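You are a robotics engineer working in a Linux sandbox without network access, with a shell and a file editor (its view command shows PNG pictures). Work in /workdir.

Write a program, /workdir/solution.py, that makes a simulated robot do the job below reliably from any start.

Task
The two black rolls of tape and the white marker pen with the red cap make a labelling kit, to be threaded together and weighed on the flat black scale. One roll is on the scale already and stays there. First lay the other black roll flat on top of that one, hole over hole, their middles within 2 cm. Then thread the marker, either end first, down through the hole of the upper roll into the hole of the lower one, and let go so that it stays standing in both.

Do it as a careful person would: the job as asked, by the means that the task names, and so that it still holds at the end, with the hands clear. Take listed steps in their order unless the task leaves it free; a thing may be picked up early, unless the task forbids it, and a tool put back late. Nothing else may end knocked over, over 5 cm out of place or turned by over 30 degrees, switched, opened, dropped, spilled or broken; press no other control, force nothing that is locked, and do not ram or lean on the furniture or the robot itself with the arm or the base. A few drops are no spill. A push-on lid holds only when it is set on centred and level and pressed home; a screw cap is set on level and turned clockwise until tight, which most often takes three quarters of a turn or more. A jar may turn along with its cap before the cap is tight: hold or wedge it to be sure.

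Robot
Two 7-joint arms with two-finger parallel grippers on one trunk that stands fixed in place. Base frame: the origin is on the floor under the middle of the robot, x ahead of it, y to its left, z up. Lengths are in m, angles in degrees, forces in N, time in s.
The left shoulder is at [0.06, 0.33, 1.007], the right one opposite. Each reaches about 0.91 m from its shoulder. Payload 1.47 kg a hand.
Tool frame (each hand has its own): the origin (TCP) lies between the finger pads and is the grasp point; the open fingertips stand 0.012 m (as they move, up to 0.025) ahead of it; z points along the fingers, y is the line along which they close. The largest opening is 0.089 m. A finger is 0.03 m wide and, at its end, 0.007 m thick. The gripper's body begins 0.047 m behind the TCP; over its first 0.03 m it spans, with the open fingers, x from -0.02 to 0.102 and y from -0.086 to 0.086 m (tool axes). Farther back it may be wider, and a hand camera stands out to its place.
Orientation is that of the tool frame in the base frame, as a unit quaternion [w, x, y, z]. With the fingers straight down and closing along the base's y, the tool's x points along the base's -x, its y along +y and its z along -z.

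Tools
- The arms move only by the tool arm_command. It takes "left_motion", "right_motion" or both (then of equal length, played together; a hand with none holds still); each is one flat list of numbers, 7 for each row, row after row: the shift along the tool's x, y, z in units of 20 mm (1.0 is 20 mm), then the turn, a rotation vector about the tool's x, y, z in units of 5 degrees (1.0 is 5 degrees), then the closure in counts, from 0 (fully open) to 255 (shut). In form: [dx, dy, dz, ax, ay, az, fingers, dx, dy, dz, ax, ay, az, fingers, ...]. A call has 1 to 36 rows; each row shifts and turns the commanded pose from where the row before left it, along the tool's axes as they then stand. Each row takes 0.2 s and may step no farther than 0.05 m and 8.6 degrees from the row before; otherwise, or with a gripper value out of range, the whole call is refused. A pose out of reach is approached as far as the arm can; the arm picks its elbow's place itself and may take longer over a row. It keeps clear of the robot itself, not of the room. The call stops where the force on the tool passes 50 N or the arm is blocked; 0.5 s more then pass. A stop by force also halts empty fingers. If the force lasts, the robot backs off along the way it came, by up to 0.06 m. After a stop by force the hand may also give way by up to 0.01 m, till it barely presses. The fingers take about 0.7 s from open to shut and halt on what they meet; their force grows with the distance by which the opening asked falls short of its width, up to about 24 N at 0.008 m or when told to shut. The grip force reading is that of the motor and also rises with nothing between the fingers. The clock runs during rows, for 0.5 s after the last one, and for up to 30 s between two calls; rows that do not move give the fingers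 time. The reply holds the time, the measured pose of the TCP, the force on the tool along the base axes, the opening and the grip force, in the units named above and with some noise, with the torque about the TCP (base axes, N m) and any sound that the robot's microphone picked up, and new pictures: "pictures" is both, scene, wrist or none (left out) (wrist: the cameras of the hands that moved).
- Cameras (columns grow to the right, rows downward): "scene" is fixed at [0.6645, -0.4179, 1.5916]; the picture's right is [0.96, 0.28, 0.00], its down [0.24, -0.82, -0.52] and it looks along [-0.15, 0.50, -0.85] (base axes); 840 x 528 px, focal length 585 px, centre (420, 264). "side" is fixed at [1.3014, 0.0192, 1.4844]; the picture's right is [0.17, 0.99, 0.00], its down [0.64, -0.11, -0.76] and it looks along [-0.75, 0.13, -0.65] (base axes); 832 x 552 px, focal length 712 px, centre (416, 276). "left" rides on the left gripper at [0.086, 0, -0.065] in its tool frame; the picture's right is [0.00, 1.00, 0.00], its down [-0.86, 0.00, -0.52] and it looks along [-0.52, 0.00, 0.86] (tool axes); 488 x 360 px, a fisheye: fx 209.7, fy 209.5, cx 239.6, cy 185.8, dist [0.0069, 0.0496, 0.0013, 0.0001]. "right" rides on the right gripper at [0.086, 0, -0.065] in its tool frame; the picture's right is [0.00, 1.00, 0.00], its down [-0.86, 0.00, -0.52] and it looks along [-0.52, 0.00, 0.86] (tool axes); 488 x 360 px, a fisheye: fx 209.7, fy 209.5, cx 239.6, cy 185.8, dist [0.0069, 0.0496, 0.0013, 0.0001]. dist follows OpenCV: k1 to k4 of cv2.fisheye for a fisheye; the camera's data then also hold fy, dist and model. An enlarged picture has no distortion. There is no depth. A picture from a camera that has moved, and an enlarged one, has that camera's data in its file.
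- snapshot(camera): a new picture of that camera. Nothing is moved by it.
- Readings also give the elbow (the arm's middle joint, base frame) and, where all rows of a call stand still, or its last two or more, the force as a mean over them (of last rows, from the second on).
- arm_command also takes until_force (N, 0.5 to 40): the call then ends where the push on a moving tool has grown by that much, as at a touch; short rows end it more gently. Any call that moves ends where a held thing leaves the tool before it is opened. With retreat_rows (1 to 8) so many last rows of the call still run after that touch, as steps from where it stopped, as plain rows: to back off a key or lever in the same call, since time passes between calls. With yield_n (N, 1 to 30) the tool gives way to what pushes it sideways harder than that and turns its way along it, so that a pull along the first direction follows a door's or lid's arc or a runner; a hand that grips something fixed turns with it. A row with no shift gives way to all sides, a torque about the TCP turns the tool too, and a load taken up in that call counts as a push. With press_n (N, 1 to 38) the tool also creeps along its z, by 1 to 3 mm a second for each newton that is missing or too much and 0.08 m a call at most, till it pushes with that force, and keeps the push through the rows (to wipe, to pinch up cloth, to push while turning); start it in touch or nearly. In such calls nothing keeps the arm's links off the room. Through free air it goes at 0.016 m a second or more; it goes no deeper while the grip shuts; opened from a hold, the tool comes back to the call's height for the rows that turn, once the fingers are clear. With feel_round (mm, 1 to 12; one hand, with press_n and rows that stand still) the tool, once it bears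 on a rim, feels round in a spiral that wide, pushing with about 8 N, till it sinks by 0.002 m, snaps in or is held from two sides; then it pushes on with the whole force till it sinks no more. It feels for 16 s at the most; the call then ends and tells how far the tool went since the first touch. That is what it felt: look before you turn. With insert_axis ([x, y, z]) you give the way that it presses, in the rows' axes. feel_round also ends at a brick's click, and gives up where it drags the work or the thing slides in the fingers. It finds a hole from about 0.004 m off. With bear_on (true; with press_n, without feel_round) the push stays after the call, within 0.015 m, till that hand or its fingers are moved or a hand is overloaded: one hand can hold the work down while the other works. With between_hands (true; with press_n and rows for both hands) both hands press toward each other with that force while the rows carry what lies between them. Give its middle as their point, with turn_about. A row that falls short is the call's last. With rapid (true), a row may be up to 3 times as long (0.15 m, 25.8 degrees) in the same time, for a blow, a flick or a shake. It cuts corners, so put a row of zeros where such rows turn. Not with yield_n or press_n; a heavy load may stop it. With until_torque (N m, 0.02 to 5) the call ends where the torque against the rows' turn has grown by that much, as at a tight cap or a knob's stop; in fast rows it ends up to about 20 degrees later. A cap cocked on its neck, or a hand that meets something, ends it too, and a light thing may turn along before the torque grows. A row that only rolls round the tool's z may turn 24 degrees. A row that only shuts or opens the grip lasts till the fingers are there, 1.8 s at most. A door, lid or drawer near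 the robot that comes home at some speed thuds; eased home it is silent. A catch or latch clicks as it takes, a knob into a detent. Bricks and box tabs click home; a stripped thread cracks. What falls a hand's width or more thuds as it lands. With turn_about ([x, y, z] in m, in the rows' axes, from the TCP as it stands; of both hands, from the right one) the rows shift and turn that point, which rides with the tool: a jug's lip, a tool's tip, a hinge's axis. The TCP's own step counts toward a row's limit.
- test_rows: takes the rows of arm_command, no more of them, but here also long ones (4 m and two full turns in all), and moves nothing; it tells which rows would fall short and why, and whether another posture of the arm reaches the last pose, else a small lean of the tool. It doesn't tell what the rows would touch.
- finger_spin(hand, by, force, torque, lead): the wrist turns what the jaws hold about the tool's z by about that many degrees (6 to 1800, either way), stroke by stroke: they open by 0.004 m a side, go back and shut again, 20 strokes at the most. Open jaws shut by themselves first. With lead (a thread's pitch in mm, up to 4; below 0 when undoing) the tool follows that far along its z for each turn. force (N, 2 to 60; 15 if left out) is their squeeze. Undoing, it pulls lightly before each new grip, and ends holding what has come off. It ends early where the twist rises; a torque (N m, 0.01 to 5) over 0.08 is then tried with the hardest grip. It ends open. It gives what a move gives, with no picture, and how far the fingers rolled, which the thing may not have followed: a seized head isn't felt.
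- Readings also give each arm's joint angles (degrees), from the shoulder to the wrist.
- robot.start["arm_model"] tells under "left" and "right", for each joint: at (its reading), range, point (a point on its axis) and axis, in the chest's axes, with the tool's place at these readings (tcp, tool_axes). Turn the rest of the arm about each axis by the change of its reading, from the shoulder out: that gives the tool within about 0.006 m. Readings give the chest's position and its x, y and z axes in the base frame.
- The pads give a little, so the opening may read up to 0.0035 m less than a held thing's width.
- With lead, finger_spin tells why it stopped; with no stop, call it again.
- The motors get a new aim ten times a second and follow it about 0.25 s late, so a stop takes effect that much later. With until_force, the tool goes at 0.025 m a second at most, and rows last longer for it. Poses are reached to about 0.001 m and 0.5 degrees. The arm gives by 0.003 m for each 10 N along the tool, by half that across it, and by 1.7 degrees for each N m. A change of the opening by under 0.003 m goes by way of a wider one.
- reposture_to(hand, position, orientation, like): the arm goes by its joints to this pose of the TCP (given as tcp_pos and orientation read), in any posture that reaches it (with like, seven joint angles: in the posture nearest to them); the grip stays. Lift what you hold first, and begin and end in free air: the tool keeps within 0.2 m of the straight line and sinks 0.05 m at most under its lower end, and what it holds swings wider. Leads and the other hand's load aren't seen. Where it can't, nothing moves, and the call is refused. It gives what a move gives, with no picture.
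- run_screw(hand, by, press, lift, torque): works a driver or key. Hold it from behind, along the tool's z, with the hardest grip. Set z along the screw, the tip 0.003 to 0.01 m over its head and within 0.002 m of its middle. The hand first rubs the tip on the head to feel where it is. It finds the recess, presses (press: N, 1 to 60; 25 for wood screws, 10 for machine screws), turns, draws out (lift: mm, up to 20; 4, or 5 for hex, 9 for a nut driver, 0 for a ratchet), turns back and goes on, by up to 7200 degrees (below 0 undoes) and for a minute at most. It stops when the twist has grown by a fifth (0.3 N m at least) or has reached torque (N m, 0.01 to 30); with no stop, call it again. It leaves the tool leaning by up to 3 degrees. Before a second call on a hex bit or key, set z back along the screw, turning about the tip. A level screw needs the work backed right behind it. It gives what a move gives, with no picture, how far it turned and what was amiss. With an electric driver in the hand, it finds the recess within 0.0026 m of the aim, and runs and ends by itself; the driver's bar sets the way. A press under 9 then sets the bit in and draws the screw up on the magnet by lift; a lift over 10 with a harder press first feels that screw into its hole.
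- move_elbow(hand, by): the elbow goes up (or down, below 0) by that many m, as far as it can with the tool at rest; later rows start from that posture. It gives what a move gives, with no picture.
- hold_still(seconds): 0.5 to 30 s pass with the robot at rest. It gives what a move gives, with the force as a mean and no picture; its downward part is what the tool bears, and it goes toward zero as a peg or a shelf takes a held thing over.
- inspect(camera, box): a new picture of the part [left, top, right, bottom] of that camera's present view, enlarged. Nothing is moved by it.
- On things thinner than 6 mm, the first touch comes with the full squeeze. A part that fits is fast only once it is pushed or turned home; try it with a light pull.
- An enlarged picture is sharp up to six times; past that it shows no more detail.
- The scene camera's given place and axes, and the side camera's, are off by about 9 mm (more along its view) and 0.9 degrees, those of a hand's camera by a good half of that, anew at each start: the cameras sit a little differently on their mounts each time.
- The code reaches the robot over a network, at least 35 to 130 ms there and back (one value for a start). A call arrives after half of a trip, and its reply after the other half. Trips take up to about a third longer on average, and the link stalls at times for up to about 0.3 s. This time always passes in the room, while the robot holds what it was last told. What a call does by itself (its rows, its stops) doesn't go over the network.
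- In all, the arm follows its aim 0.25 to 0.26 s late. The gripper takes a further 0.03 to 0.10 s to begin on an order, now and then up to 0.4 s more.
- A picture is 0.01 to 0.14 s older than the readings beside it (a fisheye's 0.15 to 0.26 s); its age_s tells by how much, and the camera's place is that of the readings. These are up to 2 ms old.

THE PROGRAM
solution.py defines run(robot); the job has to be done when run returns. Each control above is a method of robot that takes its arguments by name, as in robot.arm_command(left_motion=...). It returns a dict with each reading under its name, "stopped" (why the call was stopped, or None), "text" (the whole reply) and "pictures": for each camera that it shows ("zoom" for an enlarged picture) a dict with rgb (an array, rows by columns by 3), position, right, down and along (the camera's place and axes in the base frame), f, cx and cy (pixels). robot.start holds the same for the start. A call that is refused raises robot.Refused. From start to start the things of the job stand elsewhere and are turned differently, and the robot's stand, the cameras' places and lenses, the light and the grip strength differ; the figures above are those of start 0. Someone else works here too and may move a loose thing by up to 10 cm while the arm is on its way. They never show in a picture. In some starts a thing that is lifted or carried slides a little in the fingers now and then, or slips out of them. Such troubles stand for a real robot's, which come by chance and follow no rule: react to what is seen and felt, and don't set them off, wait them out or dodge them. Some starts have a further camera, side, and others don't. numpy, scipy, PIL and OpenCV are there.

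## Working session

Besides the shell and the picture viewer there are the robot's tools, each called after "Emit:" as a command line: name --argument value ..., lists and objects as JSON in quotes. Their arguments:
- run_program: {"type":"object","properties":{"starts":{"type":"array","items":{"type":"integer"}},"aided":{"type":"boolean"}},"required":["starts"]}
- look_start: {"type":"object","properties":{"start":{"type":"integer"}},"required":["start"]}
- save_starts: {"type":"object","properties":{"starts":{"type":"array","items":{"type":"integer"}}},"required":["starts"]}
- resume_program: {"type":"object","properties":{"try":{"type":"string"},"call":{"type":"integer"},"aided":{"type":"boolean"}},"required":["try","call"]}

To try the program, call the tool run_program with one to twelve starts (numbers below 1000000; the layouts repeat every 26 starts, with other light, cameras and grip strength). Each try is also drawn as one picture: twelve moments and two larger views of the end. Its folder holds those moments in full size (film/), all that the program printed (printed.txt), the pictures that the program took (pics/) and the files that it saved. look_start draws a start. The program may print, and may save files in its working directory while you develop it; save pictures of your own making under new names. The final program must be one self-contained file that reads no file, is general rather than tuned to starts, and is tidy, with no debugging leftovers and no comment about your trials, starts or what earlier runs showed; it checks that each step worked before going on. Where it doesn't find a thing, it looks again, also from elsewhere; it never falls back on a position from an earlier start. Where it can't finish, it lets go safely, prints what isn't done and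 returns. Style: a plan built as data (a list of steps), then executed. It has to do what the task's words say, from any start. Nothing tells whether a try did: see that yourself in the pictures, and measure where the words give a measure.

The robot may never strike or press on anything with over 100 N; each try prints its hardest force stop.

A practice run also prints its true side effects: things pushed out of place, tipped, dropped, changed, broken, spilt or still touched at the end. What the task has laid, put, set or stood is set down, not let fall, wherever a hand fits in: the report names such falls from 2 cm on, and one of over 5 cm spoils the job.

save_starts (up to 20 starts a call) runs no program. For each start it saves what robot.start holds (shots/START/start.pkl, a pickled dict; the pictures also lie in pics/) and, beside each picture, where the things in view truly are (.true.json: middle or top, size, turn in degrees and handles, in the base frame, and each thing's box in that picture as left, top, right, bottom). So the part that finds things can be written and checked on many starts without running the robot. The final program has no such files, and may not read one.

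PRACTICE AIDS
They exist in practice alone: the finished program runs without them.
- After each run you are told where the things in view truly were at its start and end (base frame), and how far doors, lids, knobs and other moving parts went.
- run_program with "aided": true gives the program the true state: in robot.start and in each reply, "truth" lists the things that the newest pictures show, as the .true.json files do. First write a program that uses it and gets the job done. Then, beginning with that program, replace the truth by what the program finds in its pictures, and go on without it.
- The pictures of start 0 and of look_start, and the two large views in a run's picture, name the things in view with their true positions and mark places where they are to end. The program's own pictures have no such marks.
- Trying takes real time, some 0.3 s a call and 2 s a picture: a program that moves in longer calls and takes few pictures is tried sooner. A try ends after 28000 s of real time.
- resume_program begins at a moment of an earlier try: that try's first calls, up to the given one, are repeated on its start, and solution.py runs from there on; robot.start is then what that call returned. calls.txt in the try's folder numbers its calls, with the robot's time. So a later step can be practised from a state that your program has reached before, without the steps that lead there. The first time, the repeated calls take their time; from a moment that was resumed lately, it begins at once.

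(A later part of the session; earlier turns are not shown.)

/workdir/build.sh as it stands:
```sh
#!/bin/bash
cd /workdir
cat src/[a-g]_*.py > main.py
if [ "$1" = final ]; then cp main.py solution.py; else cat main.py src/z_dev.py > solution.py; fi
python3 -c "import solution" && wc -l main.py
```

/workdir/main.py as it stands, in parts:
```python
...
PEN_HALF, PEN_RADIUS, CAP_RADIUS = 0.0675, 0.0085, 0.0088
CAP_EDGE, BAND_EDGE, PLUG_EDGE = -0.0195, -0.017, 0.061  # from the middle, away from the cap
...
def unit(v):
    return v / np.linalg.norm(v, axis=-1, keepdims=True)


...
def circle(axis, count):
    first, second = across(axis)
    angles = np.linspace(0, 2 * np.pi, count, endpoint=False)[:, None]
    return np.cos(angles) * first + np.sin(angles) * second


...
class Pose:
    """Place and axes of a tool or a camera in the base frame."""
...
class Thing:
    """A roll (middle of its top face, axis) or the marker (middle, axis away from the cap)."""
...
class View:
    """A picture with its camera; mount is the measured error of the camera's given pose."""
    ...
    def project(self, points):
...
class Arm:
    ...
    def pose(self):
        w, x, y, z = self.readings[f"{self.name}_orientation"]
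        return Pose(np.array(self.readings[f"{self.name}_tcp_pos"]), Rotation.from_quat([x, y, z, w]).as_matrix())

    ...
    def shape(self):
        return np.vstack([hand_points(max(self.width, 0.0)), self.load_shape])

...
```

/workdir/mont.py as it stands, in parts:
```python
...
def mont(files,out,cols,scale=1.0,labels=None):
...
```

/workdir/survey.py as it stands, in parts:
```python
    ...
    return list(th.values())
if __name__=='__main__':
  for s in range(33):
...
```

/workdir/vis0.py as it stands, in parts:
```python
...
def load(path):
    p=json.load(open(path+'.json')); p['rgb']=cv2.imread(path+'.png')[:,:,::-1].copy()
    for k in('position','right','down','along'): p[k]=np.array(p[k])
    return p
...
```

```bash
cd /workdir && cat src/g_job.py src/z_dev.py
```

```text
# ---------------------------------------------------------------------------- the job

class Job:
    """The steps of the job, and what tells that each one is done."""

    def __init__(self, robot):
        self.robot, self.room = robot, Room()
        self.arms = [Arm(robot, name, self.room) for name in ("right", "left")]
        self.eyes = Eyes(robot, self.room, self.arms)
        self.base_measured = self.roll_measured = False
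        self.grasp, self.spoilt = None, []

    # What is known to be done.

    def things_found(self):
        return self.room.pen is not None

    def base_known(self):
        return self.base_measured

    def rolls_stacked(self):
        roll, base = self.room.roll, self.room.base
        allowed = 0.015 if self.pen_threaded() else 0.004
        return (self.roll_measured and flat_distance(roll.at, base.at) < allowed
                and abs(roll.at[2] - base.at[2] - ROLL_HEIGHT) < 0.004 and angle_between(roll.axis, UP) < 9)

    def pen_threaded(self):
        pen, base = self.room.pen, self.room.base
        foot = pen.at - np.sign(pen.axis[2]) * PEN_HALF * pen.axis
        return abs(pen.axis[2]) > 0.75 and flat_distance(foot, base.at) < 0.02 and foot[2] < base.at[2] - 0.006

    def hands_clear(self):
        return all(arm.parked for arm in self.arms)

    # The steps.

    def find_things(self):
        self.eyes.find_all()

    def measure_base(self):
        room = self.room
        arm = min(self.arms, key=lambda arm: flat_distance(arm.chain.shoulder, room.base.at))
        self.eyes.clear_way(arm)
        try:
            room.base = Thing(self.eyes.calibrate(arm, room.base.at), UP)
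        except Lost:
            self.eyes.find_all()
            raise
        lift = room.base.at[2] - ROLL_HEIGHT - SCALE_HEIGHT - room.bench
        room.bench += lift
        room.roll.at[2] += lift
        room.pen.at[2] += lift
        self.base_measured = True

    def stack_rolls(self):
        self.roll_measured = False
        grasp = self.pick_up("roll", self.choose_roll_grasp)
        if grasp.relay:
            self.set_aside(grasp)
        else:
            self.lay_roll(grasp)

    def thread_pen(self):
        grasp = self.pick_up("pen", self.choose_pen_grasp)
        if grasp.relay:
            self.set_aside(grasp)
        else:
            self.insert_pen(grasp)

    def clear_hands(self):
        self.eyes.clear_way(None)

    # Choosing a grasp.

    def laying_course(self, load, grasp, azimuth, height=0.018):
        """Poses for the held roll: short of the lower one and to see it, above it, and on it."""
        laid = roll_level(load, grasp, self.room.base.at + ROLL_HEIGHT * UP, azimuth)
        return [laid.moved(height * UP - 0.07 * heading(azimuth)), laid.moved(0.018 * UP), laid.moved(-0.004 * UP)]

    def threading_course(self, load, grasp, azimuth):
        """Poses for the held marker: above the holes, in them, and with the open hand drawn back."""
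        stood = pen_upright(load, grasp, self.room.base.at - ROLL_HEIGHT * UP, azimuth)
        return [stood.moved((2 * ROLL_HEIGHT + 0.03) * UP), stood.moved(-0.004 * UP),
                stood.moved(0.07 * heading(azimuth))]

    def threading_options(self, arm, load, grasp):
        """Azimuths for threading the marker, and their costs."""
        azimuths = arm.bearing(self.room.base.at) + 180 + np.arange(-100, 101, 20)
        courses = [self.threading_course(load, grasp, azimuth) for azimuth in azimuths]
        risks = [self.room.risk(poses, hand_points(MAX_OPENING), self.room.pen) for poses in list(zip(*courses))[1:]]
        return azimuths, arm.postures(courses, tries=20)[1][:, 0] + np.maximum(*risks)

    def best_grasp(self, thing, grasps, costs, current):
        """The grasp of least cost, counting in the room, the posture and earlier failures."""
        costs = np.array(costs, float)
        costs += [4.0 * sum(map(grasp.resembles, self.spoilt)) + (current not in (None, grasp.arm)) for grasp in grasps]
        for key in {(grasp.arm, grasp.opening) for grasp in grasps}:
            chosen = [index for index, grasp in enumerate(grasps) if (grasp.arm, grasp.opening) == key]
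            poses = [grasps[index].on(thing) for index in chosen]
            costs[chosen] += self.room.risk(poses, hand_points(key[1]), thing)
            costs[chosen] += key[0].postures([[pose.moved(0.11 * UP), pose] for pose in poses], tries=10)[1][:, 0]
        if not np.isfinite(costs.min()):
            raise Setback("no grasp is within reach")
        return grasps[costs.argmin()]

    def choose_roll_grasp(self, current):
        roll, grasps, costs = self.room.roll, [], []
        twists = np.arange(-110, 111, 10)
        for arm, tilt in product(self.arms, (0, 15, 28, 38, 47)):
            if flat_distance(arm.chain.shoulder, roll.at) > 0.76 + tilt / 350:
                continue
            sample = Grasp(arm, 0.0, tilt, 0.075, 0.002)
            load = roll.seen_from(sample.on(roll))
            courses = [self.laying_course(load, sample, arm.bearing(self.room.base.at) + twist) for twist in twists[1::2]]
            laying = arm.postures(courses, tries=8)[1][:, 0]
            for twist, (opening, height, extra) in product(twists, ((0.076, 0.002, 0.0), (0.069, 0.006, 0.7))):
                delivery = np.min(laying + np.abs(twists[1::2] - twist) / 120)
                grasps.append(Grasp(arm, arm.bearing(roll.at) + twist, tilt, opening, height, relay=delivery > RELAY_COST))
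                costs.append(min(delivery, RELAY_COST) + extra + abs(tilt - 15) / 50 + abs(twist) / 200
                             + 10 * abs(grasps[-1].on(roll).axes[2, 1]))
        return self.best_grasp(roll, grasps, costs, current)

    def choose_pen_grasp(self, current):
        pen, grasps, costs = self.room.pen, [], []
        for arm, tilt in product(self.arms, (0, 20, 35, 45, 53)):
            delivery = np.inf
            if tilt > 30:
                sample = Grasp(arm, 0.0, tilt, 0.04, 0.0015, 1.0)
                delivery = self.threading_options(arm, pen.seen_from(sample.on(pen)), sample)[1].min()
            for end, (opening, extra) in product((1.0, -1.0), ((0.042, 0.0), (0.028, 0.5))):
                grasps.append(Grasp(arm, azimuth_of(end * pen.axis), tilt, opening, 0.0015, end, delivery > RELAY_COST))
                costs.append(min(delivery, RELAY_COST) + extra + abs(tilt - 45) / 40)
        return self.best_grasp(pen, grasps, costs, current)

    # Taking a thing.

    def pick_up(self, kind, choose):
        """Measure the thing with the hand that is to take it, take it and lift it a little."""
        room, eyes, arm = self.room, self.eyes, None
        try:
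            best = choose(None).arm
        except Setback:
            best = min(self.arms, key=lambda arm: flat_distance(arm.chain.shoulder, getattr(room, kind).at))
        for _ in self.arms:
            arm = best
            if not arm.calibrated:
                self.calibrate(arm)
            thing = eyes.study(arm, kind)
            grasp = choose(arm)
            best = grasp.arm
            if best is arm:
                break
        else:
            raise Setback(f"the {kind} keeps changing its place")
        pose = grasp.on(thing)
        self.grasp = grasp
        self.spoilt.append(grasp)
        arm.travel(pose.moved(0.11 * UP), pose)
        arm.opening = grasp.opening
        arm.slide(pose.moved(0.032 * UP))
        self.spoilt.pop()
        again = self.second_look(arm, kind, thing)
        if again is None or np.linalg.norm(again.at - thing.at) > 0.008:
            raise Setback(f"the {kind} has been moved")
        setattr(room, kind, again)
        self.spoilt.append(grasp)
        self.close_on(grasp, again, pen_hull(again) if kind == "pen" else roll_points(again))
        self.spoilt.pop()
        arm.slide(arm.goal.moved(0.008 * UP), arm.goal.moved(0.025 * UP), step=0.008)
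        return grasp

    def calibrate(self, arm):
        self.eyes.clear_way(arm)
        try:
            self.eyes.calibrate(arm, self.room.roll.at)
        except Lost:
            self.room.roll = next(self.eyes.search("roll"), self.room.roll)
            raise

    def second_look(self, arm, kind, thing):
        """The thing as seen from just above it, or None if it has gone from there."""
        if kind == "roll":
            return self.eyes.roll_near(arm, thing.at, 0.025)
        view = arm.zoom(thing.at, 0.085)
        pen = fit_pen(view, thing, [0.003, 0.002, 0.002, 0.03, 0.03], arm.hides)
        return self.eyes.resting(pen, view) if pen.score > PEN_PROOF else None

    def close_on(self, grasp, thing, outline):
        arm, pose = grasp.arm, grasp.on(thing)
        arm.line_up(pose.moved(0.028 * UP))
        touched = arm.lower(0.028, step=0.003)
        above = arm.pose.at[2] - pose.at[2]
        if touched and above > 0.004:
            raise Setback("the fingers met something on the way down")
        if touched or above > 0.001:
            arm.follow([arm.goal.moved((0.0015 if touched else -above) * UP)])
        arm.grip(0.0)
        size = 2 * (PEN_RADIUS if grasp.end else ROLL_RADIUS)
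        if not size - 0.005 < arm.width < size + 0.005:
            arm.grip(grasp.opening)
            raise Setback("the fingers did not close on it")
        arm.load_width = arm.width
        arm.carry(thing, outline)

    # Putting a thing down.

    def carry_along(self, arm, courses, costs, wanted):
        """Carry the load to the start of the cheapest course that the arm can follow; gives its index."""
        costs, paths = np.array(costs, float), []
        for index, course in enumerate(courses):
            lifted = arm.goal.moved(max(0.0, course[0].at[2] - arm.goal.at[2]) * UP)
            paths.append([lifted] + course)
            between = [lifted.towards(course[0], part) for part in np.linspace(0, 1, 16)]
            costs[index] += self.room.risk(between, arm.shape, wanted).max() + lifted.gap(course[0])[1] / 150
        order = [index for index in np.argsort(costs) if np.isfinite(costs[index])]
        for index in order[:12]:
            if arm.can_follow(paths[index]):
                arm.slide(*paths[index][:2], step=0.018)
                return index
        arm.rise(0.11)
        for index in order[:4]:
            with suppress(NoWay):
                arm.travel(courses[index][0].moved(0.05 * UP), *courses[index])
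                arm.slide(courses[index][0])
                return index
        raise Setback("the load cannot be carried there")

    def lay_roll(self, grasp):
        room, eyes, arm = self.room, self.eyes, grasp.arm
        eyes.held_roll(arm)
        options = list(product(arm.bearing(room.base.at) + np.arange(-100, 101, 20), (0.018, 0.05, 0.085)))
        courses = [self.laying_course(arm.load, grasp, *option) for option in options]
        costs = arm.postures(courses)[1][:, 0] + [10 * height for _, height in options]
        azimuth = options[self.carry_along(arm, courses, costs, room.roll)][0]
        base = eyes.roll_near(arm, room.base.at, 0.03)
        if base is None or not eyes.is_base(base):
            self.base_measured = False
            raise Setback("the roll on the scale is not where it was")
        room.base = Thing(base.at, UP)
        top = base.at + ROLL_HEIGHT * UP
        for _ in range(4):
            arm.slide(roll_level(arm.load, grasp, top + 0.014 * UP, azimuth), step=0.015)
            eyes.held_roll(arm)
            arm.line_up(roll_level(arm.load, grasp, top + 0.008 * UP, azimuth))
            touched = arm.lower(0.018, step=0.0015)
            roll = eyes.held_roll(arm)
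            if touched and flat_distance(roll.at, top) < 0.003 and abs(roll.at[2] - top[2]) < 0.004:
                break
            arm.slide(arm.goal.moved(0.014 * UP))
        else:
            raise Setback("the roll would not settle on the other one")
        room.roll = roll
        self.let_go(arm)
        arm.rise(0.11)
        self.check_stack(arm)

    def check_stack(self, arm):
        roll = self.eyes.roll_near(arm, self.room.base.at + ROLL_HEIGHT * UP, 0.04)
        self.roll_measured = roll is not None and not self.eyes.is_base(roll)
        if self.roll_measured:
            self.room.roll = roll

    def insert_pen(self, grasp):
        room, eyes, arm = self.room, self.eyes, grasp.arm
        arm.rise(0.13)
        eyes.held_pen(arm, arm.zoom(arm.load.carried_by(arm.pose).at, 0.085))
        azimuths, costs = self.threading_options(arm, arm.load, grasp)
        for azimuth in azimuths[np.argsort(costs)][:min(4, np.isfinite(costs).sum())]:
            course = self.threading_course(arm.load, grasp, azimuth)
            with suppress(NoWay):
                arm.travel(course[0].moved(0.015 * UP), *course)
                if arm.can_follow(course):
                    break
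        else:
            raise Setback("the marker cannot be brought over the rolls")
        for _ in range(4):
            floor = self.aim_pen(grasp, azimuth)
            touched = arm.lower(2 * ROLL_HEIGHT + 0.022)
            pen = arm.load.carried_by(arm.pose)
            if touched and pen.at[2] - PEN_HALF < floor[2] + 0.007:
                break
            arm.slide(pen_upright(arm.load, grasp, floor, azimuth).moved((2 * ROLL_HEIGHT + 0.03) * UP), step=0.01)
        else:
            raise Setback("the marker would not go into the holes")
        self.let_go(arm)
        arm.rest(1.0)
        arm.slide(arm.goal.moved(0.07 * heading(azimuth)), step=0.008)
        self.check_pen(arm, grasp, floor)

    def aim_pen(self, grasp, azimuth):
        """Bring the marker's tip just above the holes; gives the point on the scale below it."""
        room, eyes, arm = self.room, self.eyes, grasp.arm
        for height in (0.028, 0.028, 0.028, 0.028):
            view = arm.zoom(room.roll.at + 0.045 * UP, 0.085)
            before = arm.load
            eyes.held_pen(arm, view)
            rolls = eyes.rolls_in(view, room.roll.at, 0.06)
            if rolls:
                room.roll = rolls[0]
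            if not self.rolls_stacked():
                raise Setback("the rolls are no longer hole over hole")
            floor = np.append((room.roll.at[:2] + room.base.at[:2]) / 2, room.base.at[2] - ROLL_HEIGHT)
            if np.linalg.norm(arm.load.at - before.at) < 0.003 and angle_between(arm.load.axis, before.axis) < 4:
                break
            arm.slide(pen_upright(arm.load, grasp, floor + (2 * ROLL_HEIGHT + height) * UP, azimuth), step=0.01)
        arm.line_up(pen_upright(arm.load, grasp, floor + (2 * ROLL_HEIGHT + 0.012) * UP, azimuth))
        return floor

    def check_pen(self, arm, grasp, floor):
        """See from beside the rolls whether the marker stands in them."""
        view = arm.zoom(floor + PEN_HALF * UP, 0.095)
        hole, pens = floor + ROLL_HEIGHT * UP, []

        def hidden(points):
            return arm.hides(points) | (points[..., 2] < floor[2] + 2 * ROLL_HEIGHT + 0.004)

        for lean in [UP, *unit(UP + 0.38 * circle(UP, 8))]:
            guess = Thing(hole + (PEN_HALF - ROLL_HEIGHT) * lean, -grasp.end * lean)
            pens.append(fit_pen(view, guess, [0.002, 0.005, 0.005, 0.1, 0.1], hidden))
        pen = max(pens, key=lambda pen: pen.score)
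        self.room.pen = pen if pen.score > PEN_PROOF else Thing(floor, heading(0))
        arm.rise(0.16)

    def let_go(self, arm):
        """Open slowly, so that what is let go of keeps its place."""
        width = arm.width
        arm.drop_load()
        arm.grip(width + 0.006, min(width + 0.02, MAX_OPENING), MAX_OPENING if width < 0.04 else width + 0.02)

    def set_aside(self, grasp):
        """Lay the held thing on bare bench, where the arm nearest to the scale reaches it well."""
        room, arm = self.room, grasp.arm
        kind, height, room_needed = ("pen", CAP_RADIUS, 0.1) if grasp.end else ("roll", ROLL_HEIGHT, 0.075)
        taker = min(self.arms, key=lambda arm: flat_distance(arm.chain.shoulder, room.base.at))
        spots = room.grid(0.0)[::10, ::10]
        free = np.minimum(room.seen_free(spots), room.from_things(spots, getattr(room, kind)))
        reach, own = (np.linalg.norm(spots[..., :2] - one.chain.shoulder[:2], axis=-1) for one in (taker, arm))
        costs = (80 * np.maximum(0, room_needed - free) + 25 * np.maximum(0, reach - 0.64)
                 + 15 * np.maximum(0, own - 0.68) + 2 * np.linalg.norm(spots - arm.pose.at, axis=-1)
                 + 99 * (np.linalg.norm(spots - room.base.at, axis=-1) < SCALE_RADIUS + 0.03))
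        courses, extras = [], []
        for row, column in peaks(-costs.astype(np.float32), -99, 4, window=3):
            spot = spots[row, column] + height * UP
            for azimuth in arm.bearing(spot) + np.arange(-100, 101, 20):
                axis = grasp.end * heading(azimuth) if grasp.end else UP
                laid = holding(arm.load, spot, axis, aim(azimuth, grasp.tilt))
                courses.append([laid.moved(0.05 * UP), laid.moved(0.012 * UP), laid.moved(-0.004 * UP)])
                awkward = 2 * abs(np.cross(axis, heading(taker.bearing(spot)))[2])
                extras.append(costs[row, column] + awkward + room.risk([laid], hand_points(0.08), getattr(room, kind))[0])
        index = self.carry_along(arm, courses, arm.postures(courses)[1][:, 0] + extras, getattr(room, kind))
        arm.follow([arm.goal.moved(-0.02 * UP)])
        arm.lower(0.045, step=0.0025)
        setattr(room, kind, arm.load.carried_by(arm.pose))
        self.let_go(arm)
        arm.rise(0.11)

    def recover(self, trouble):
        """After a setback, lay down what is held and lift the empty hands off the bench."""
        for arm in self.arms:
            if isinstance(trouble, Slipped) and arm is self.grasp.arm:
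                kind = "pen" if self.grasp.end else "roll"
                place = np.append(trouble.place[:2], self.room.bench + PEN_RADIUS)
                setattr(self.room, kind, Thing(place, heading(0) if self.grasp.end else UP))
                arm.rest(1.5)
            if arm.load is not None:
                self.set_aside(self.grasp)
            arm.rise(0.11)


@dataclass(frozen=True)
class Step:
    name: str
    act: Callable
    done: Callable
    tries: int


PLAN = [
    Step("find the two rolls and the marker", Job.find_things, Job.things_found, 2),
    Step("measure the roll on the scale", Job.measure_base, Job.base_known, 5),
    Step("lay the loose roll on it, hole over hole", Job.stack_rolls, Job.rolls_stacked, 12),
    Step("thread the marker through both rolls", Job.thread_pen, Job.pen_threaded, 12),
    Step("move the hands clear", Job.clear_hands, Job.hands_clear, 3),
]


def run(robot):
    """Work on the first step of the plan that does not hold, until all of them hold."""
    job, tries = Job(robot), Counter()
    while step := next((step for step in PLAN if not step.done(job)), None):
        if tries[step] == step.tries:
            break
        tries[step] += 1
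        print(f"Step: {step.name}")
        action = step.act
        for _ in range(4):
            try:
                action(job)
                break
            except (Setback, robot.Refused) as trouble:
                print(f"  Setback: {trouble}")
                action = partial(Job.recover, trouble=trouble)
    if step is None:
        print("Done: the marker stands in both rolls on the scale.")
        return
    with suppress(Setback, robot.Refused):
        job.clear_hands()
    print("Not done: " + "; ".join(left.name for left in PLAN[PLAN.index(step):-1]))


# ---- DEV ----
import pickle as _pk, time as _tm, sys as _sys, traceback as _tb
_DEV = {"truth": None, "t": 0, "views": [], "n": 0}
def _fmt(v):
    if isinstance(v, Thing): return "T(%s ax%s s%.2f)" % (np.round(v.at, 4).tolist(), np.round(v.axis, 3).tolist(), v.score)
    if isinstance(v, Pose): return "P(%s az%.0f tilt%.0f)" % (np.round(v.at, 3).tolist(), azimuth_of(np.cross(UP, v.axes[:, 1])), np.degrees(np.arcsin(v.axes[2, 0])))
    if isinstance(v, Grasp): return "G(%s az%.0f t%d o%.3f h%.4f e%d relay=%s)" % (v.arm.name, v.azimuth, v.tilt, v.opening, v.height, v.end, v.relay)
    if isinstance(v, Arm): return v.name
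    if isinstance(v, np.ndarray): return str(np.round(v, 4).tolist()) if v.size < 10 else "arr"
    if isinstance(v, (list, tuple)): return "[" + ",".join(map(_fmt, v[:4])) + "]"
    if isinstance(v, (float, int, str, bool, np.bool_, type(None))): return "%.4f" % v if isinstance(v, float) else str(v)
    return ""
def _trace(owner, name, args=False):
    f = getattr(owner, name) if owner else globals()[name]
    def g(*a, **k):
        try: r = f(*a, **k)
        except Exception as e:
            print("   [%5.1f] %s RAISED %r" % (_DEV["t"], name, e)); raise
        extra = ""
        if a and isinstance(a[0], Arm): extra = " %s q%s w%.4f z%.4f" % (a[0].name, np.degrees(a[0].joints).round().astype(int).tolist(), a[0].width, a[0].pose.at[2])
        print("   [%5.1f] %s(%s) -> %s%s" % (_DEV["t"], name, _fmt(a[1:2]) if args else "", _fmt(r), extra))
        return r
    if owner: setattr(owner, name, g)
    else: globals()[name] = g
for _n in ("travel", "lower", "can_follow"): _trace(Arm, _n, _n == "travel")
for _n in ("roll_near", "study", "held_roll", "held_pen", "calibrate"): _trace(Eyes, _n)
for _n in ("best_grasp", "second_look", "carry_along", "aim_pen"): _trace(Job, _n)
_trace(None, "solve_mount")
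_cp = Job.check_pen
def _check_pen(self, *a):
    _cp(self, *a); print("   pen", _fmt(self.room.pen), "lean %.0f" % np.degrees(np.arccos(abs(self.room.pen.axis[2]))))
Job.check_pen = _check_pen
_add = Room.add
def _add2(self, view, doubt=0.0, wanted=None):
    _add(self, view, doubt, wanted)
    _DEV["views"].append(("add", dict(view.picture), view.pose.at, view.pose.axes, doubt, wanted, self.seeds, self.bench))
Room.add = _add2
_fp = fit_pen
def fit_pen(view, guess, spread, hidden=None):
    r = _fp(view, guess, spread, hidden)
    _DEV["views"].append(("pen", view.picture, view.pose.at, view.pose.axes, (guess.at, guess.axis), spread, (r.at, r.axis, r.score), _DEV.get("last"), _DEV["t"]))
    return r
class _Spy:
    def __init__(s, r): s.r = r; s.start = r.start; s.Refused = r.Refused
    def __getattr__(s, n):
        f = getattr(s.r, n)
        def g(**k):
            try: r = f(**k)
            except s.Refused as e:
                print("   REFUSED", n, e); raise
            _DEV["n"] += 1
            if "t" in r: _DEV["t"] = r["t"]; _DEV["last"] = {k: v for k, v in r.items() if k not in ("pictures", "truth", "text")}
            if r.get("stopped") and "changed by as much" not in r["stopped"]: print("   STOPPED call", _DEV["n"], r["stopped"])
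            odd = [k for k in r if any(w in k for w in ("sound", "leant", "heard", "micro", "thud"))]
            if odd: print("   NOTE", [(k, r[k]) for k in odd])
            if n == "test_rows" and "short" in r["text"]: print("   test:", r["text"][:160])
            if r.get("truth") and n == "inspect":
                T = [(t["name"][:3], t["centre"], t["tilt"], t["yaw"]) for t in r["truth"] if t["name"] in ("insulating tape", "marker pen")]
                if T != _DEV["truth"]: print("      truth", T)
                _DEV["truth"] = T
            return r
        return g
_run = run
def run(robot):
    t0 = _tm.time()
    try: _run(_Spy(robot))
    finally:
        _pk.dump(_DEV["views"], open("views.pkl", "wb")); print("real %.0f s, cpu %.0f s, calls %d" % (_tm.time() - t0, _tm.process_time(), _DEV["n"]))
```

```bash
cd /workdir && ./build.sh && python3 -c "
import json;d=json.load(open([__import__('glob').glob('shots/0/**/*.true.json',recursive=True)][0][0]));print(d if isinstance(d,list) else d)" | cut -c1-1500
```

```text
1487 main.py
{'time_s': 0.0, 'things': [{'name': 'insulating tape', 'centre': [0.732, 0.317, 0.729], 'size': [0.062, 0.062, 0.019], 'yaw': 119.0, 'tilt': 0, 'foot_top_z': [0.72, 0.739], 'box': [538, 380, 587, 425]}, {'name': 'insulating tape', 'centre': [0.681, -0.2, 0.747], 'size': [0.062, 0.062, 0.019], 'yaw': -90.0, 'tilt': 0, 'foot_top_z': [0.738, 0.757], 'box': [137, 392, 190, 441]}, {'name': 'marker pen', 'centre': [0.66, 0.014, 0.729], 'size': [0.135, 0.02, 0.018], 'yaw': -156.0, 'tilt': 0, 'foot_top_z': [0.72, 0.738], 'box': [303, 356, 361, 430]}, {'name': 'paint brush', 'centre': [0.585, 0.73, 0.728], 'size': [0.22, 0.051, 0.017], 'yaw': -86.0, 'tilt': 0, 'foot_top_z': [0.72, 0.737], 'handles': [[0.581, 0.794, 0.728]], 'box': [714,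 277, 832, 319]}, {'name': 'kitchen scale tare button', 'centre': [0.577, -0.255, 0.739], 'handles': [[0.577, -0.255, 0.741]], 'moves': 'slides', 'axis': [0.0, 0.0, -1.0], 'now': -0.0, 'shut_open': [0.0, 0.002], 'box': [124, 361, 138, 371]}, {'name': 'kitchen scale', 'centre': [0.663, -0.2, 0.729], 'size': [0.17, 0.22, 0.018], 'yaw': -90.0, 'tilt': 0, 'foot_top_z': [0.72, 0.738], 'box': [87, 344, 235, 493]}, {'name': 'circuit board without a buzzer', 'centre': [0.72, 0.84, 0.726], 'size': [0.062, 0.094, 0.012], 'yaw': -10.0, 'tilt': 0, 'foot_top_z': [0.72, 0.732]}]}
```

Emit:
run_program --starts '[0]' --aided true

```text
start 0: the program ran to its end; ended at 232 s after 155 calls; force stops 0; side effects: none; picture: runs/006_start0/film.png
truly, at the start (base frame, m): insulating tape middle [0.732, 0.317, 0.729], turned 119.0 degrees; insulating tape middle [0.681, -0.2, 0.747], turned -90.0 degrees; marker pen middle [0.66, 0.014, 0.729], turned -156.0 degrees; paint brush middle [0.585, 0.73, 0.728], turned -86.0 degrees; kitchen scale tare button middle [0.577, -0.255, 0.739], slid to -0.0 (shut 0.0, open 0.002); kitchen scale middle [0.663, -0.2, 0.729], turned -90.0 degrees; circuit board without a buzzer middle [0.72, 0.84, 0.726], turned -10.0 degrees
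truly, at the end (base frame, m): insulating tape middle [0.68, -0.201, 0.766], turned 99.0 degrees; insulating tape middle [0.681, -0.2, 0.747], turned -90.0 degrees; marker pen middle [0.682, -0.202, 0.805], turned -23.0 degrees; kitchen scale tare button middle [0.577, -0.255, 0.739], slid to -0.0 (shut 0.0, open 0.002); paint brush middle [0.585, 0.73, 0.728], turned -86.0 degrees; kitchen scale middle [0.663, -0.2, 0.729], turned -90.0 degrees
truly, parts that move: kitchen scale tare button slides from 0 (shut) to 2 (open) mm: -0 at the start, -0 to -0 on the way, -0 at the end; black stop button slides from 0 (shut) to 5 (open) mm: -0 at the start, -0 to -0 on the way, -0 at the end; station selector turns from 0 (shut) to 120 (open) degrees: 60 at the start, 60 to 60 on the way, 60 at the end; speed dial turns from 0 (shut) to 120 (open) degrees: 60 at the start, 60 to 60 on the way, 60 at the end; green start button slides from 0 (shut) to 5 (open) mm: -0 at the start, -0 to -0 on the way, -0 at the end; direction switch turns from 0 (shut) to 90 (open) degrees: 90 at the start, 90 to 90 on the way, 90 at the end; main switch turns from 0 (shut) to 90 (open) degrees: 90 at the start, 90 to 90 on the way, 90 at the end; red emergency stop slides from 0 (shut) to 8 (open) mm: 0 at the start, 0 to 0 on the way, 0 at the end
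, 0, -90.0), ('mar', [0.66, 0.014, 0.729], 0, -156.0)]
   [163.1] roll_near() -> T([0.681, -0.2003, 0.7779] ax[0.0, 0.0, 1.0] s1.00)
Step: thread the marker through both rolls
   [163.1] best_grasp() -> G(right az22 t45 o0.042 h0.0015 e1 relay=False)
   [167.3] travel([P([0.606, -0.018, 0.882] az30 tilt20)]) -> None right q[47, 24, -18, 108, 13, 30, -9] w0.0885 z0.8818
   [168.3] study() -> T([0.6605, 0.0129, 0.7308] ax[0.914, 0.406, 0.0] s48.05)
   [168.3] best_grasp() -> G(right az24 t45 o0.042 h0.0015 e1 relay=False)
   [172.5] travel([P([0.646, 0.006, 0.862] az24 tilt45)]) -> None right q[42, 32, -10, 115, 15, -12, -4] w0.0885 z0.8616
   [174.9] second_look() -> T([0.6605, 0.0128, 0.7308] ax[0.912, 0.41, 0.0] s46.83)
   [181.0] lower() -> False right q[36, 48, -4, 110, 12, -24, -2] w0.0415 z0.7514
      truth [('ins', [0.68, -0.201, 0.766], 0, 99.0), ('ins', [0.681, -0.2, 0.747], 0, -90.0), ('mar', [0.66, 0.014, 0.857], 2, -156.0)]
   [186.7] held_pen() -> T([0.6603, 0.0127, 0.8581] ax[0.912, 0.41, -0.007] s23.74)
   [193.6] travel([P([0.662, -0.189, 0.905] az152 tilt-45)]) -> None right q[40, 20, -23, 114, -60, 29, -81] w0.0167 z0.9055
   [193.6] can_follow() -> True right q[40, 20, -23, 114, -60, 29, -81] w0.0167 z0.9055
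      truth [('ins', [0.68, -0.201, 0.766], 0, 99.0), ('ins', [0.681, -0.2, 0.747], 0, -90.0), ('mar', [0.681, -0.201, 0.888], 91, 145.0)]
   [194.7] held_pen() -> T([0.683, -0.2002, 0.8914] ax[-0.071, 0.033, -0.997] s19.15)
      truth [('ins', [0.68, -0.201, 0.766], 0, 99.0), ('ins', [0.681, -0.2, 0.747], 0, -90.0), ('mar', [0.678, -0.201, 0.871], 96, 150.0)]
   [198.8] held_pen() -> T([0.6838, -0.2023, 0.8734] ax[-0.058, 0.024, -0.998] s26.81)
      truth [('ins', [0.68, -0.201, 0.766], 0, 99.0), ('ins', [0.681, -0.2, 0.747], 0, -90.0), ('mar', [0.676, -0.199, 0.871], 99, 154.0)]
   [202.4] held_pen() -> T([0.6798, -0.1995, 0.8735] ax[0.047, -0.02, -0.999] s29.28)
   [206.0] aim_pen() -> [0.6807, -0.2001, 0.7398]
   [211.7] lower() -> True right q[46, 32, -30, 114, -79, 23, -56] w0.0167 z0.8234
      truth [('ins', [0.68, -0.201, 0.766], 0, 99.0), ('ins', [0.681, -0.2, 0.747], 0, -90.0), ('mar', [0.682, -0.202, 0.805], 90, -23.0)]
   pen T([0.6801, -0.1988, 0.807] ax[-0.063, 0.029, -0.998] s33.77) lean 4
Step: move the hands clear
   [231.9] travel([P([0.36, -0.33, 1.037] az0 tilt0)]) -> None right q[33, -40, -24, 137, -15, 81, 16] w0.0887 z1.0365
Done: the marker stands in both rolls on the scale.
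real 391 s, cpu 46 s, calls 155
```

View /workdir/runs/006_start0/film.png

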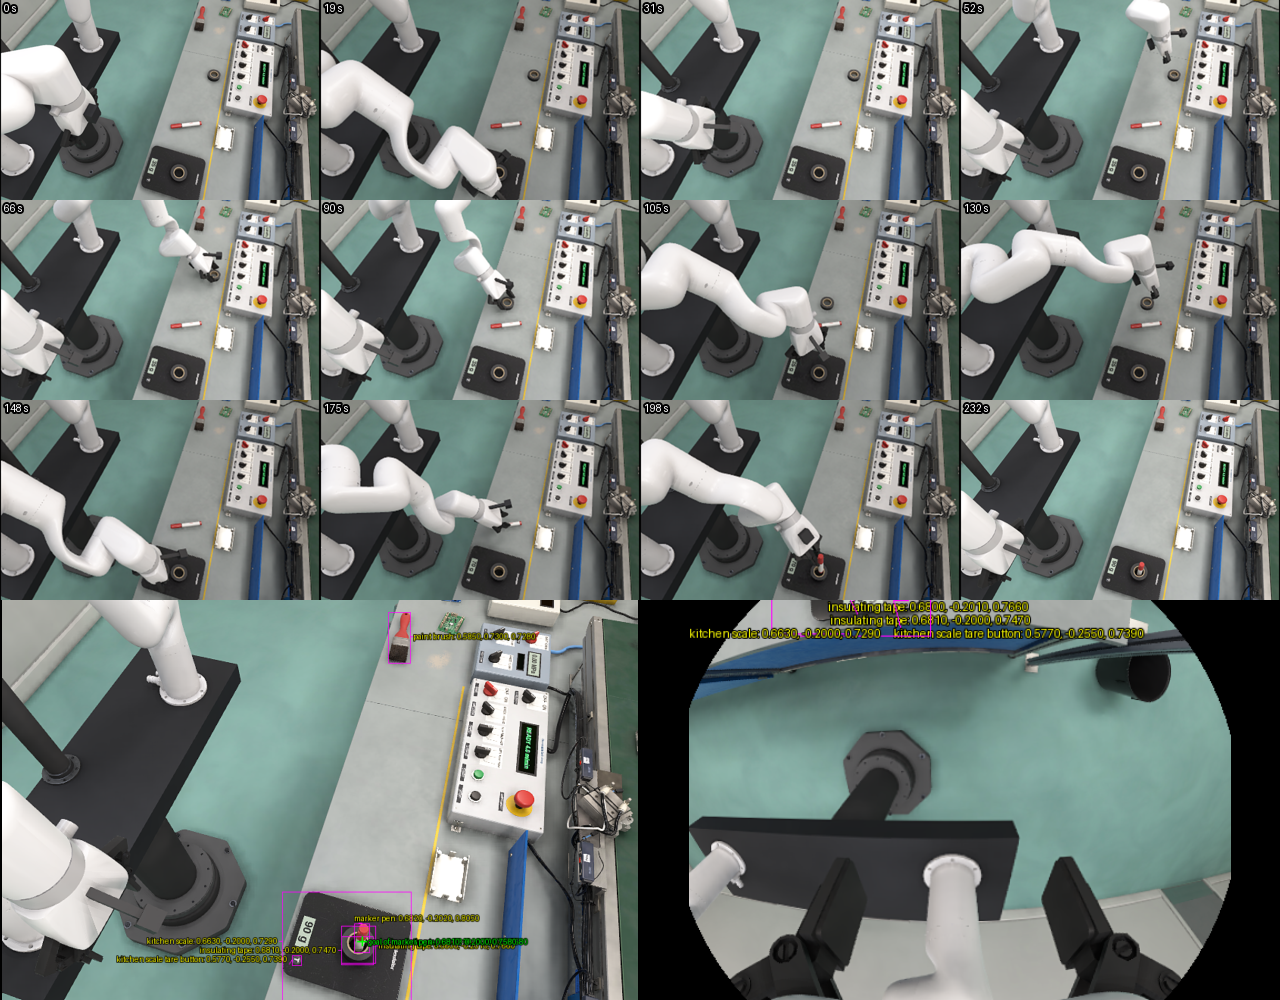

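```bash
cd /workdir && cat runs/006_start0/printed.txt | cut -c1-230; ls runs/006_start0 runs/006_start0/pics
```

```text
Step: find the two rolls and the marker
Step: measure the roll on the scale
   [  6.0] travel([P([0.36, 0.53, 1.037] az0 tilt0)]) -> None left q[-31, -23, -2, 128, -1, 75, -33] w0.0885 z1.0370
   [  9.7] travel([P([0.609, -0.218, 0.93] az12 tilt20)]) -> None right q[53, 10, -42, 121, 12, 32, -9] w0.0886 z0.9296
      truth [('ins', [0.732, 0.317, 0.729], 0, 119.0), ('ins', [0.681, -0.2, 0.747], 0, -90.0), ('mar', [0.66, 0.014, 0.729], 0, -156.0)]
   [ 13.2] travel([P([0.635, -0.162, 0.84] az-38 tilt20)]) -> None right q[60, 36, -44, 107, 11, 36, 53] w0.0886 z0.8392
   [ 18.1] travel([P([0.645, -0.27, 0.858] az62 tilt5)]) -> None right q[34, 32, -36, 99, 28, 55, -75] w0.0886 z0.8577
   [ 21.8] travel([P([0.67, -0.206, 0.823] az37 tilt45)]) -> None right q[39, 32, -33, 114, 105, 32, -114] w0.0886 z0.8228
   [ 22.9] solve_mount() -> [[-0.0009, -0.0003, 0.0085, 0.002, 0.0114, 0.0015],[0.6811, -0.1998, 0.7587],0.0012]
   [ 22.9] calibrate() -> [0.6811, -0.1998, 0.7587]
Step: lay the loose roll on it, hole over hole
   [ 22.9] best_grasp() -> G(left az-31 t38 o0.076 h0.0020 e0 relay=False)
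   [ 32.5] travel([P([0.36, -0.33, 1.037] az0 tilt0)]) -> None right q[37, -41, -27, 136, -17, 82, 18] w0.0886 z1.0372
   [ 35.1] travel([P([0.673, 0.317, 0.931] az-1 tilt20)]) -> None left q[0, 16, 2, 109, -1, 35, 1] w0.0885 z0.9323
   [ 39.4] travel([P([0.681, 0.378, 0.859] az-51 tilt5)]) -> None left q[-10, 34, 5, 89, 2, 54, -58] w0.0885 z0.8597
   [ 44.1] travel([P([0.678, 0.254, 0.859] az49 tilt5)]) -> None left q[6, 33, 3, 90, -7, 54, 61] w0.0885 z0.8593
   [ 47.6] travel([P([0.63, 0.305, 0.825] az74 tilt45)]) -> None left q[16, 32, 2, 104, -56, 60, 127] w0.0885 z0.8248
   [ 48.7] solve_mount() -> [[-0.0014, -0.0005, 0.0066, 0.0015, 0.0014, -0.0087],[0.7312, 0.3171, 0.7393],0.0012]
   [ 48.7] calibrate() -> [0.7312, 0.3171, 0.7393]
   [ 54.0] travel([P([0.673, 0.317, 0.881] az-1 tilt20)]) -> None left q[-3, 21, 4, 112, -3, 28, 2] w0.0885 z0.8821
   [ 55.1] study() -> T([0.7312, 0.3172, 0.7424] ax[0.0, 0.0, 1.0] s1.00)
   [ 55.1] best_grasp() -> G(left az-1 t47 o0.076 h0.0020 e0 relay=False)
   [ 58.7] travel([P([0.723, 0.317, 0.861] az-1 tilt47)]) -> None left q[3, 31, -4, 120, -5, -17, 5] w0.0885 z0.8602
   [ 61.1] roll_near() -> T([0.7308, 0.3169, 0.7393] ax[0.0, 0.0, 1.0] s1.00)
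   [ 61.1] second_look() -> T([0.7308, 0.3169, 0.7393] ax[0.0, 0.0, 1.0] s1.00)
   [ 66.3] lower() -> False left q[4, 48, -4, 114, -3, -29, 5] w0.0761 z0.7471
      truth [('ins', [0.732, 0.317, 0.755], 0, 119.0), ('ins', [0.681, -0.2, 0.747], 0, -90.0), ('mar', [0.66, 0.014, 0.729], 0, -156.0)]
   [ 70.5] held_roll() -> T([0.7304, 0.317, 0.7639] ax[-0.003, 0.004, 1.0] s1.00)
   [ 70.5] can_follow() -> True left q[4, 44, -4, 116, -3, -27, 5] w0.0621 z0.7724
   [ 78.5] carry_along() -> 
      truth [('ins', [0.618, -0.177, 0.853], 0, 100.0), ('ins', [0.681, -0.2, 0.747], 0, -90.0), ('mar', [0.66, 0.014, 0.729], 0, -156.0)]
   [ 79.6] roll_near() -> None
  Setback: the roll on the scale is not where it was
   [ 79.6] can_follow() -> True left q[80, 52, -41, 94, 24, 4, 18] w0.0621 z0.8707
   [ 84.8] carry_along() -> 
   [ 89.1] lower() -> True left q[27, 44, -8, 126, -5, -36, 8] w0.0616 z0.7478
Step: measure the roll on the scale
   [ 98.2] travel([P([0.36, 0.53, 1.037] az0 tilt0)]) -> None left q[-13, -24, -17, 128, -7, 75, -27] w0.0822 z1.0369
   [100.3] travel([P([0.624, -0.212, 0.931] az12 tilt20)]) -> None right q[33, 11, -22, 118, 7, 33, -5] w0.0886 z0.9312
      truth [('ins', [0.641, 0.12, 0.729], 0, 105.0), ('ins', [0.681, -0.2, 0.747], 0, -90.0), ('mar', [0.66, 0.014, 0.729], 0, -156.0)]
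   [104.5] travel([P([0.635, -0.164, 0.841] az-38 tilt20)]) -> None right q[39, 28, -21, 107, -12, 37, 69] w0.0886 z0.8409
   [109.5] travel([P([0.644, -0.27, 0.859] az62 tilt5)]) -> None right q[22, 28, -20, 100, 17, 52, -68] w0.0886 z0.8598
   [113.5] travel([P([0.669, -0.209, 0.825] az37 tilt45)]) -> None right q[33, 30, -26, 114, 104, 28, -115] w0.0886 z0.8248
   [114.6] solve_mount() -> [[-0.0006, -0.0008, 0.0082, -0.0009, 0.0108, 0.0016],[0.6812, -0.1999, 0.759],0.0015]
   [114.6] calibrate() -> [0.6812, -0.1999, 0.759]
Step: lay the loose roll on it, hole over hole
   [114.6] best_grasp() -> G(right az78 t28 o0.076 h0.0020 e0 relay=False)
   [123.4] travel([P([0.594, 0.085, 0.882] az38 tilt20)]) -> None right q[59, 35, -26, 94, 23, 36, -14] w0.0886 z0.8821
   [124.4] study() -> T([0.6409, 0.1207, 0.7444] ax[0.0, 0.0, 1.0] s1.00)
   [124.4] best_grasp() -> G(right az38 t15 o0.076 h0.0020 e0 relay=False)
   [129.7] travel([P([0.639, 0.119, 0.861] az38 tilt15)]) -> None right q[47, 50, -15, 67, 15, 50, -7] w0.0886 z0.8609
   [132.1] roll_near() -> T([0.6414, 0.1207, 0.7408] ax[0.0, 0.0, 1.0] s1.00)
   [132.1] second_look() -> T([0.6414, 0.1207, 0.7408] ax[0.0, 0.0, 1.0] s1.00)
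   [137.3] lower() -> False right q[46, 60, -12, 68, 16, 39, -8] w0.0762 z0.7476
      truth [('ins', [0.64, 0.12, 0.755], 0, 105.0), ('ins', [0.681, -0.2, 0.747], 0, -90.0), ('mar', [0.66, 0.014, 0.729], 0, -156.0)]
   [141.3] held_roll() -> T([0.641, 0.1205, 0.7659] ax[0.003, 0.002, 1.0] s1.00)
   [141.3] can_follow() -> True right q[46, 57, -12, 69, 15, 41, -7] w0.0615 z0.7726
   [147.8] carry_along() -> 
      truth [('ins', [0.62, -0.237, 0.852], 1, 99.0), ('ins', [0.681, -0.2, 0.747], 0, -90.0), ('mar', [0.66, 0.014, 0.729], 0, -156.0)]
   [148.8] roll_near() -> T([0.6813, -0.1999, 0.7588] ax[0.0, 0.0, 1.0] s1.00)
      truth [('ins', [0.678, -0.2, 0.78], 1, 99.0), ('ins', [0.681, -0.2, 0.747], 0, -90.0), ('mar', [0.66, 0.014, 0.729], 0, -156.0)]
   [152.0] held_roll() -> T([0.6788, -0.1996, 0.7911] ax[-0.002, -0.005, 1.0] s1.00)
   [156.7] lower() -> True right q[24, 38, -14, 102, 27, 30, -40] w0.0615 z0.7847
      truth [('ins', [0.68, -0.201, 0.767], 0, 99.0), ('ins', [0.681, -0.2, 0.747], 0, -90.0), ('mar', [0.66, 0.014, 0.729], 0, -156.0)]
   [157.8] held_roll() -> T([0.6813, -0.2004, 0.778] ax[-0.001, 0.005, 1.0] s1.00)
      truth [('ins', [0.68, -0.201, 0.766], 0, 99.0), ('ins', [0.681, -0.2, 0.747], 0, -90.0), ('mar', [0.66, 0.014, 0.729], 0, -156.0)]
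   [163.1] roll_near() -> T([0.681, -0.2003, 0.7779] ax[0.0, 0.0, 1.0] s1.00)
Step: thread the marker through both rolls
   [163.1] best_grasp() -> G(right az22 t45 o0.042 h0.0015 e1 relay=False)
   [167.3] travel([P([0.606, -0.018, 0.882] az30 tilt20)]) -> None right q[47, 24, -18, 108, 13, 30, -9] w0.0885 z0.8818
   [168.3] study() -> T([0.6605, 0.0129, 0.7308] ax[0.914, 0.406, 0.0] s48.05)
   [168.3] best_grasp() -> G(right az24 t45 o0.042 h0.0015 e1 relay=False)
   [172.5] travel([P([0.646, 0.006, 0.862] az24 tilt45)]) -> None right q[42, 32, -10, 115, 15, -12, -4] w0.0885 z0.8616
   [174.9] second_look() -> T([0.6605, 0.0128, 0.7308] ax[0.912, 0.41, 0.0] s46.83)
   [181.0] lower() -> False right q[36, 48, -4, 110, 12, -24, -2] w0.0415 z0.7514
      truth [('ins', [0.68, -0.201, 0.766], 0, 99.0), ('ins', [0.681, -0.2, 0.747], 0, -90.0), ('mar', [0.66, 0.014, 0.857], 2, -156.0)]
   [186.7] held_pen() -> T([0.6603, 0.0127, 0.8581] ax[0.912, 0.41, -0.007] s23.74)
   [193.6] travel([P([0.662, -0.189, 0.905] az152 tilt-45)]) -> None right q[40, 20, -23, 114, -60, 29, -81] w0.0167 z0.9055
   [193.6] can_follow() -> True right q[40, 20, -23, 114, -60, 29, -81] w0.0167 z0.9055
      truth [('ins', [0.68, -0.201, 0.766], 0, 99.0), ('ins', [0.681, -0.2, 0.747], 0, -90.0), ('mar', [0.681, -0.201, 0.888], 91, 145.0)]
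   [194.7] held_pen() -> T([0.683, -0.2002, 0.8914] ax[-0.071, 0.033, -0.997] s19.15)
      truth [('ins', [0.68, -0.201, 0.766], 0, 99.0), ('ins', [0.681, -0.2, 0.747], 0, -90.0), ('mar', [0.678, -0.201, 0.871], 96, 150.0)]
   [198.8] held_pen() -> T([0.6838, -0.2023, 0.8734] ax[-0.058, 0.024, -0.998] s26.81)
      truth [('ins', [0.68, -0.201, 0.766], 0, 99.0), ('ins', [0.681, -0.2, 0.747], 0, -90.0), ('mar', [0.676, -0.199, 0.871], 99, 154.0)]
   [202.4] held_pen() -> T([0.6798, -0.1995, 0.8735] ax[0.047, -0.02, -0.999] s29.28)
   [206.0] aim_pen() -> [0.6807, -0.2001, 0.7398]
   [211.7] lower() -> True right q[46, 32, -30, 114, -79, 23, -56] w0.0167 z0.8234
      truth [('ins', [0.68, -0.201, 0.766], 0, 99.0), ('ins', [0.681, -0.2, 0.747], 0, -90.0), ('mar', [0.682, -0.202, 0.805], 90, -23.0)]
   pen T([0.6801, -0.1988, 0.807] ax[-0.063, 0.029, -0.998] s33.77) lean 4
Step: move the hands clear
   [231.9] travel([P([0.36, -0.33, 1.037] az0 tilt0)]) -> None right q[33, -40, -24, 137, -15, 81, 16] w0.0887 z1.0365
Done: the marker stands in both rolls on the scale.
real 391 s, cpu 46 s, calls 155
runs/006_start0:
calls.txt
film
film.png
pics
printed.txt
solution.py
views.pkl

runs/006_start0/pics:
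000_left.json
000_left.png
000_right.json
000_right.png
000_scene.json
000_scene.png
000_side.json
000_side.png
005_zoom.json
005_zoom.png
009_zoom.json
009_zoom.png
013_zoom.json
013_zoom.png
016_zoom.json
016_zoom.png
027_zoom.json
027_zoom.png
031_zoom.json
031_zoom.png
035_zoom.json
035_zoom.png
038_zoom.json
038_zoom.png
044_zoom.json
044_zoom.png
045_left.json
045_left.png
050_zoom.json
050_zoom.png
059_zoom.json
059_zoom.png
064_zoom.json
064_zoom.png
081_zoom.json
081_zoom.png
085_zoom.json
085_zoom.png
089_zoom.json
089_zoom.png
092_zoom.json
092_zoom.png
097_zoom.json
097_zoom.png
098_right.json
098_right.png
103_zoom.json
103_zoom.png
112_zoom.json
112_zoom.png
117_zoom.json
117_zoom.png
120_zoom.json
120_zoom.png
127_zoom.json
127_zoom.png
133_zoom.json
133_zoom.png
138_zoom.json
138_zoom.png
139_right.json
139_right.png
144_zoom.json
144_zoom.png
154_zoom.json
154_zoom.png
160_zoom.json
160_zoom.png
164_zoom.json
164_zoom.png
167_zoom.json
167_zoom.png
178_zoom.json
178_zoom.png
```

```bash
cd /workdir && cat mont.py && cat > vpen.py <<'E'
import sys,pickle,numpy as np,cv2
from main import *
from PIL import Image
def mkview(pic,at,axes):
    v=View(pic); v.pose=Pose(at,axes); return v
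def draw_pen(v,pen,img,col,sc):
    side=unit(np.cross(pen.axis,v.pose.at-pen.at))
    for s in (1,-1):
        pts=v.project(pen.at+np.outer(np.linspace(-PEN_HALF,PEN_HALF,9),pen.axis)+s*PEN_RADIUS*side)
        cv2.polylines(img,[((pts+0.5)*sc*16-8).astype(np.int32)],False,col,1,cv2.LINE_AA,4)
    for st in (-PEN_HALF,CAP_EDGE,PLUG_EDGE,PEN_HALF):
        pts=v.project(pen.at+st*pen.axis+PEN_RADIUS*circle(pen.axis,24))
        cv2.polylines(img,[((pts+0.5)*sc*16-8).astype(np.int32)],True,col,1,cv2.LINE_AA,4)
if __name__=="__main__":
    V=pickle.load(open(sys.argv[1]+'/views.pkl','rb'))
    best={}
    for e in V:
        if e[0]=='pen':
            if e[8] not in best or e[6][2]>best[e[8]][6][2]: best[e[8]]=e
    ims=[]
    for t,e in best.items():
        v=mkview(e[1],e[2],e[3]); sc=1
        img=np.ascontiguousarray(e[1]['rgb']).copy()
        draw_pen(v,Thing(*e[6]),img,(0,255,0),sc)
        cv2.putText(img,"%.0fs %.1f"%(t,e[6][2]),(5,20),0,0.6,(255,255,0),2)
        c=np.zeros((488,488,3),np.uint8); c[:img.shape[0],:img.shape[1]]=img[:488,:488]; ims.append(c)
    while len(ims)%4: ims.append(np.zeros_like(ims[0]))
    Image.fromarray(np.vstack([np.hstack(ims[i:i+4]) for i in range(0,len(ims),4)])).save('tmp/pens.png')
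E
python3 vpen.py runs/006_start0; python3 -c "
from mont import mont
p='runs/006_start0/pics/'
mont([p+n+'_zoom.png' for n in ('044','050','059','064','097','112','117','120')],'tmp/m.png',4,0.8)"
```

```text
import cv2, numpy as np, sys
def mont(files,out,cols,scale=1.0,labels=None):
    ims=[]
    for i,f in enumerate(files):
        im=cv2.imread(f) if isinstance(f,str) else f
        im=cv2.resize(im,None,fx=scale,fy=scale,interpolation=cv2.INTER_AREA if scale<1 else cv2.INTER_CUBIC)
        if labels: cv2.putText(im,str(labels[i]),(5,20),0,0.6,(0,255,255),2)
        ims.append(im)
    h=max(i.shape[0] for i in ims);w=max(i.shape[1] for i in ims)
    rows=(len(ims)+cols-1)//cols
    M=np.zeros((rows*h,cols*w,3),np.uint8)
    for k,i in enumerate(ims): M[k//cols*h:k//cols*h+i.shape[0],k%cols*w:k%cols*w+i.shape[1]]=i
    cv2.imwrite(out,M)
```

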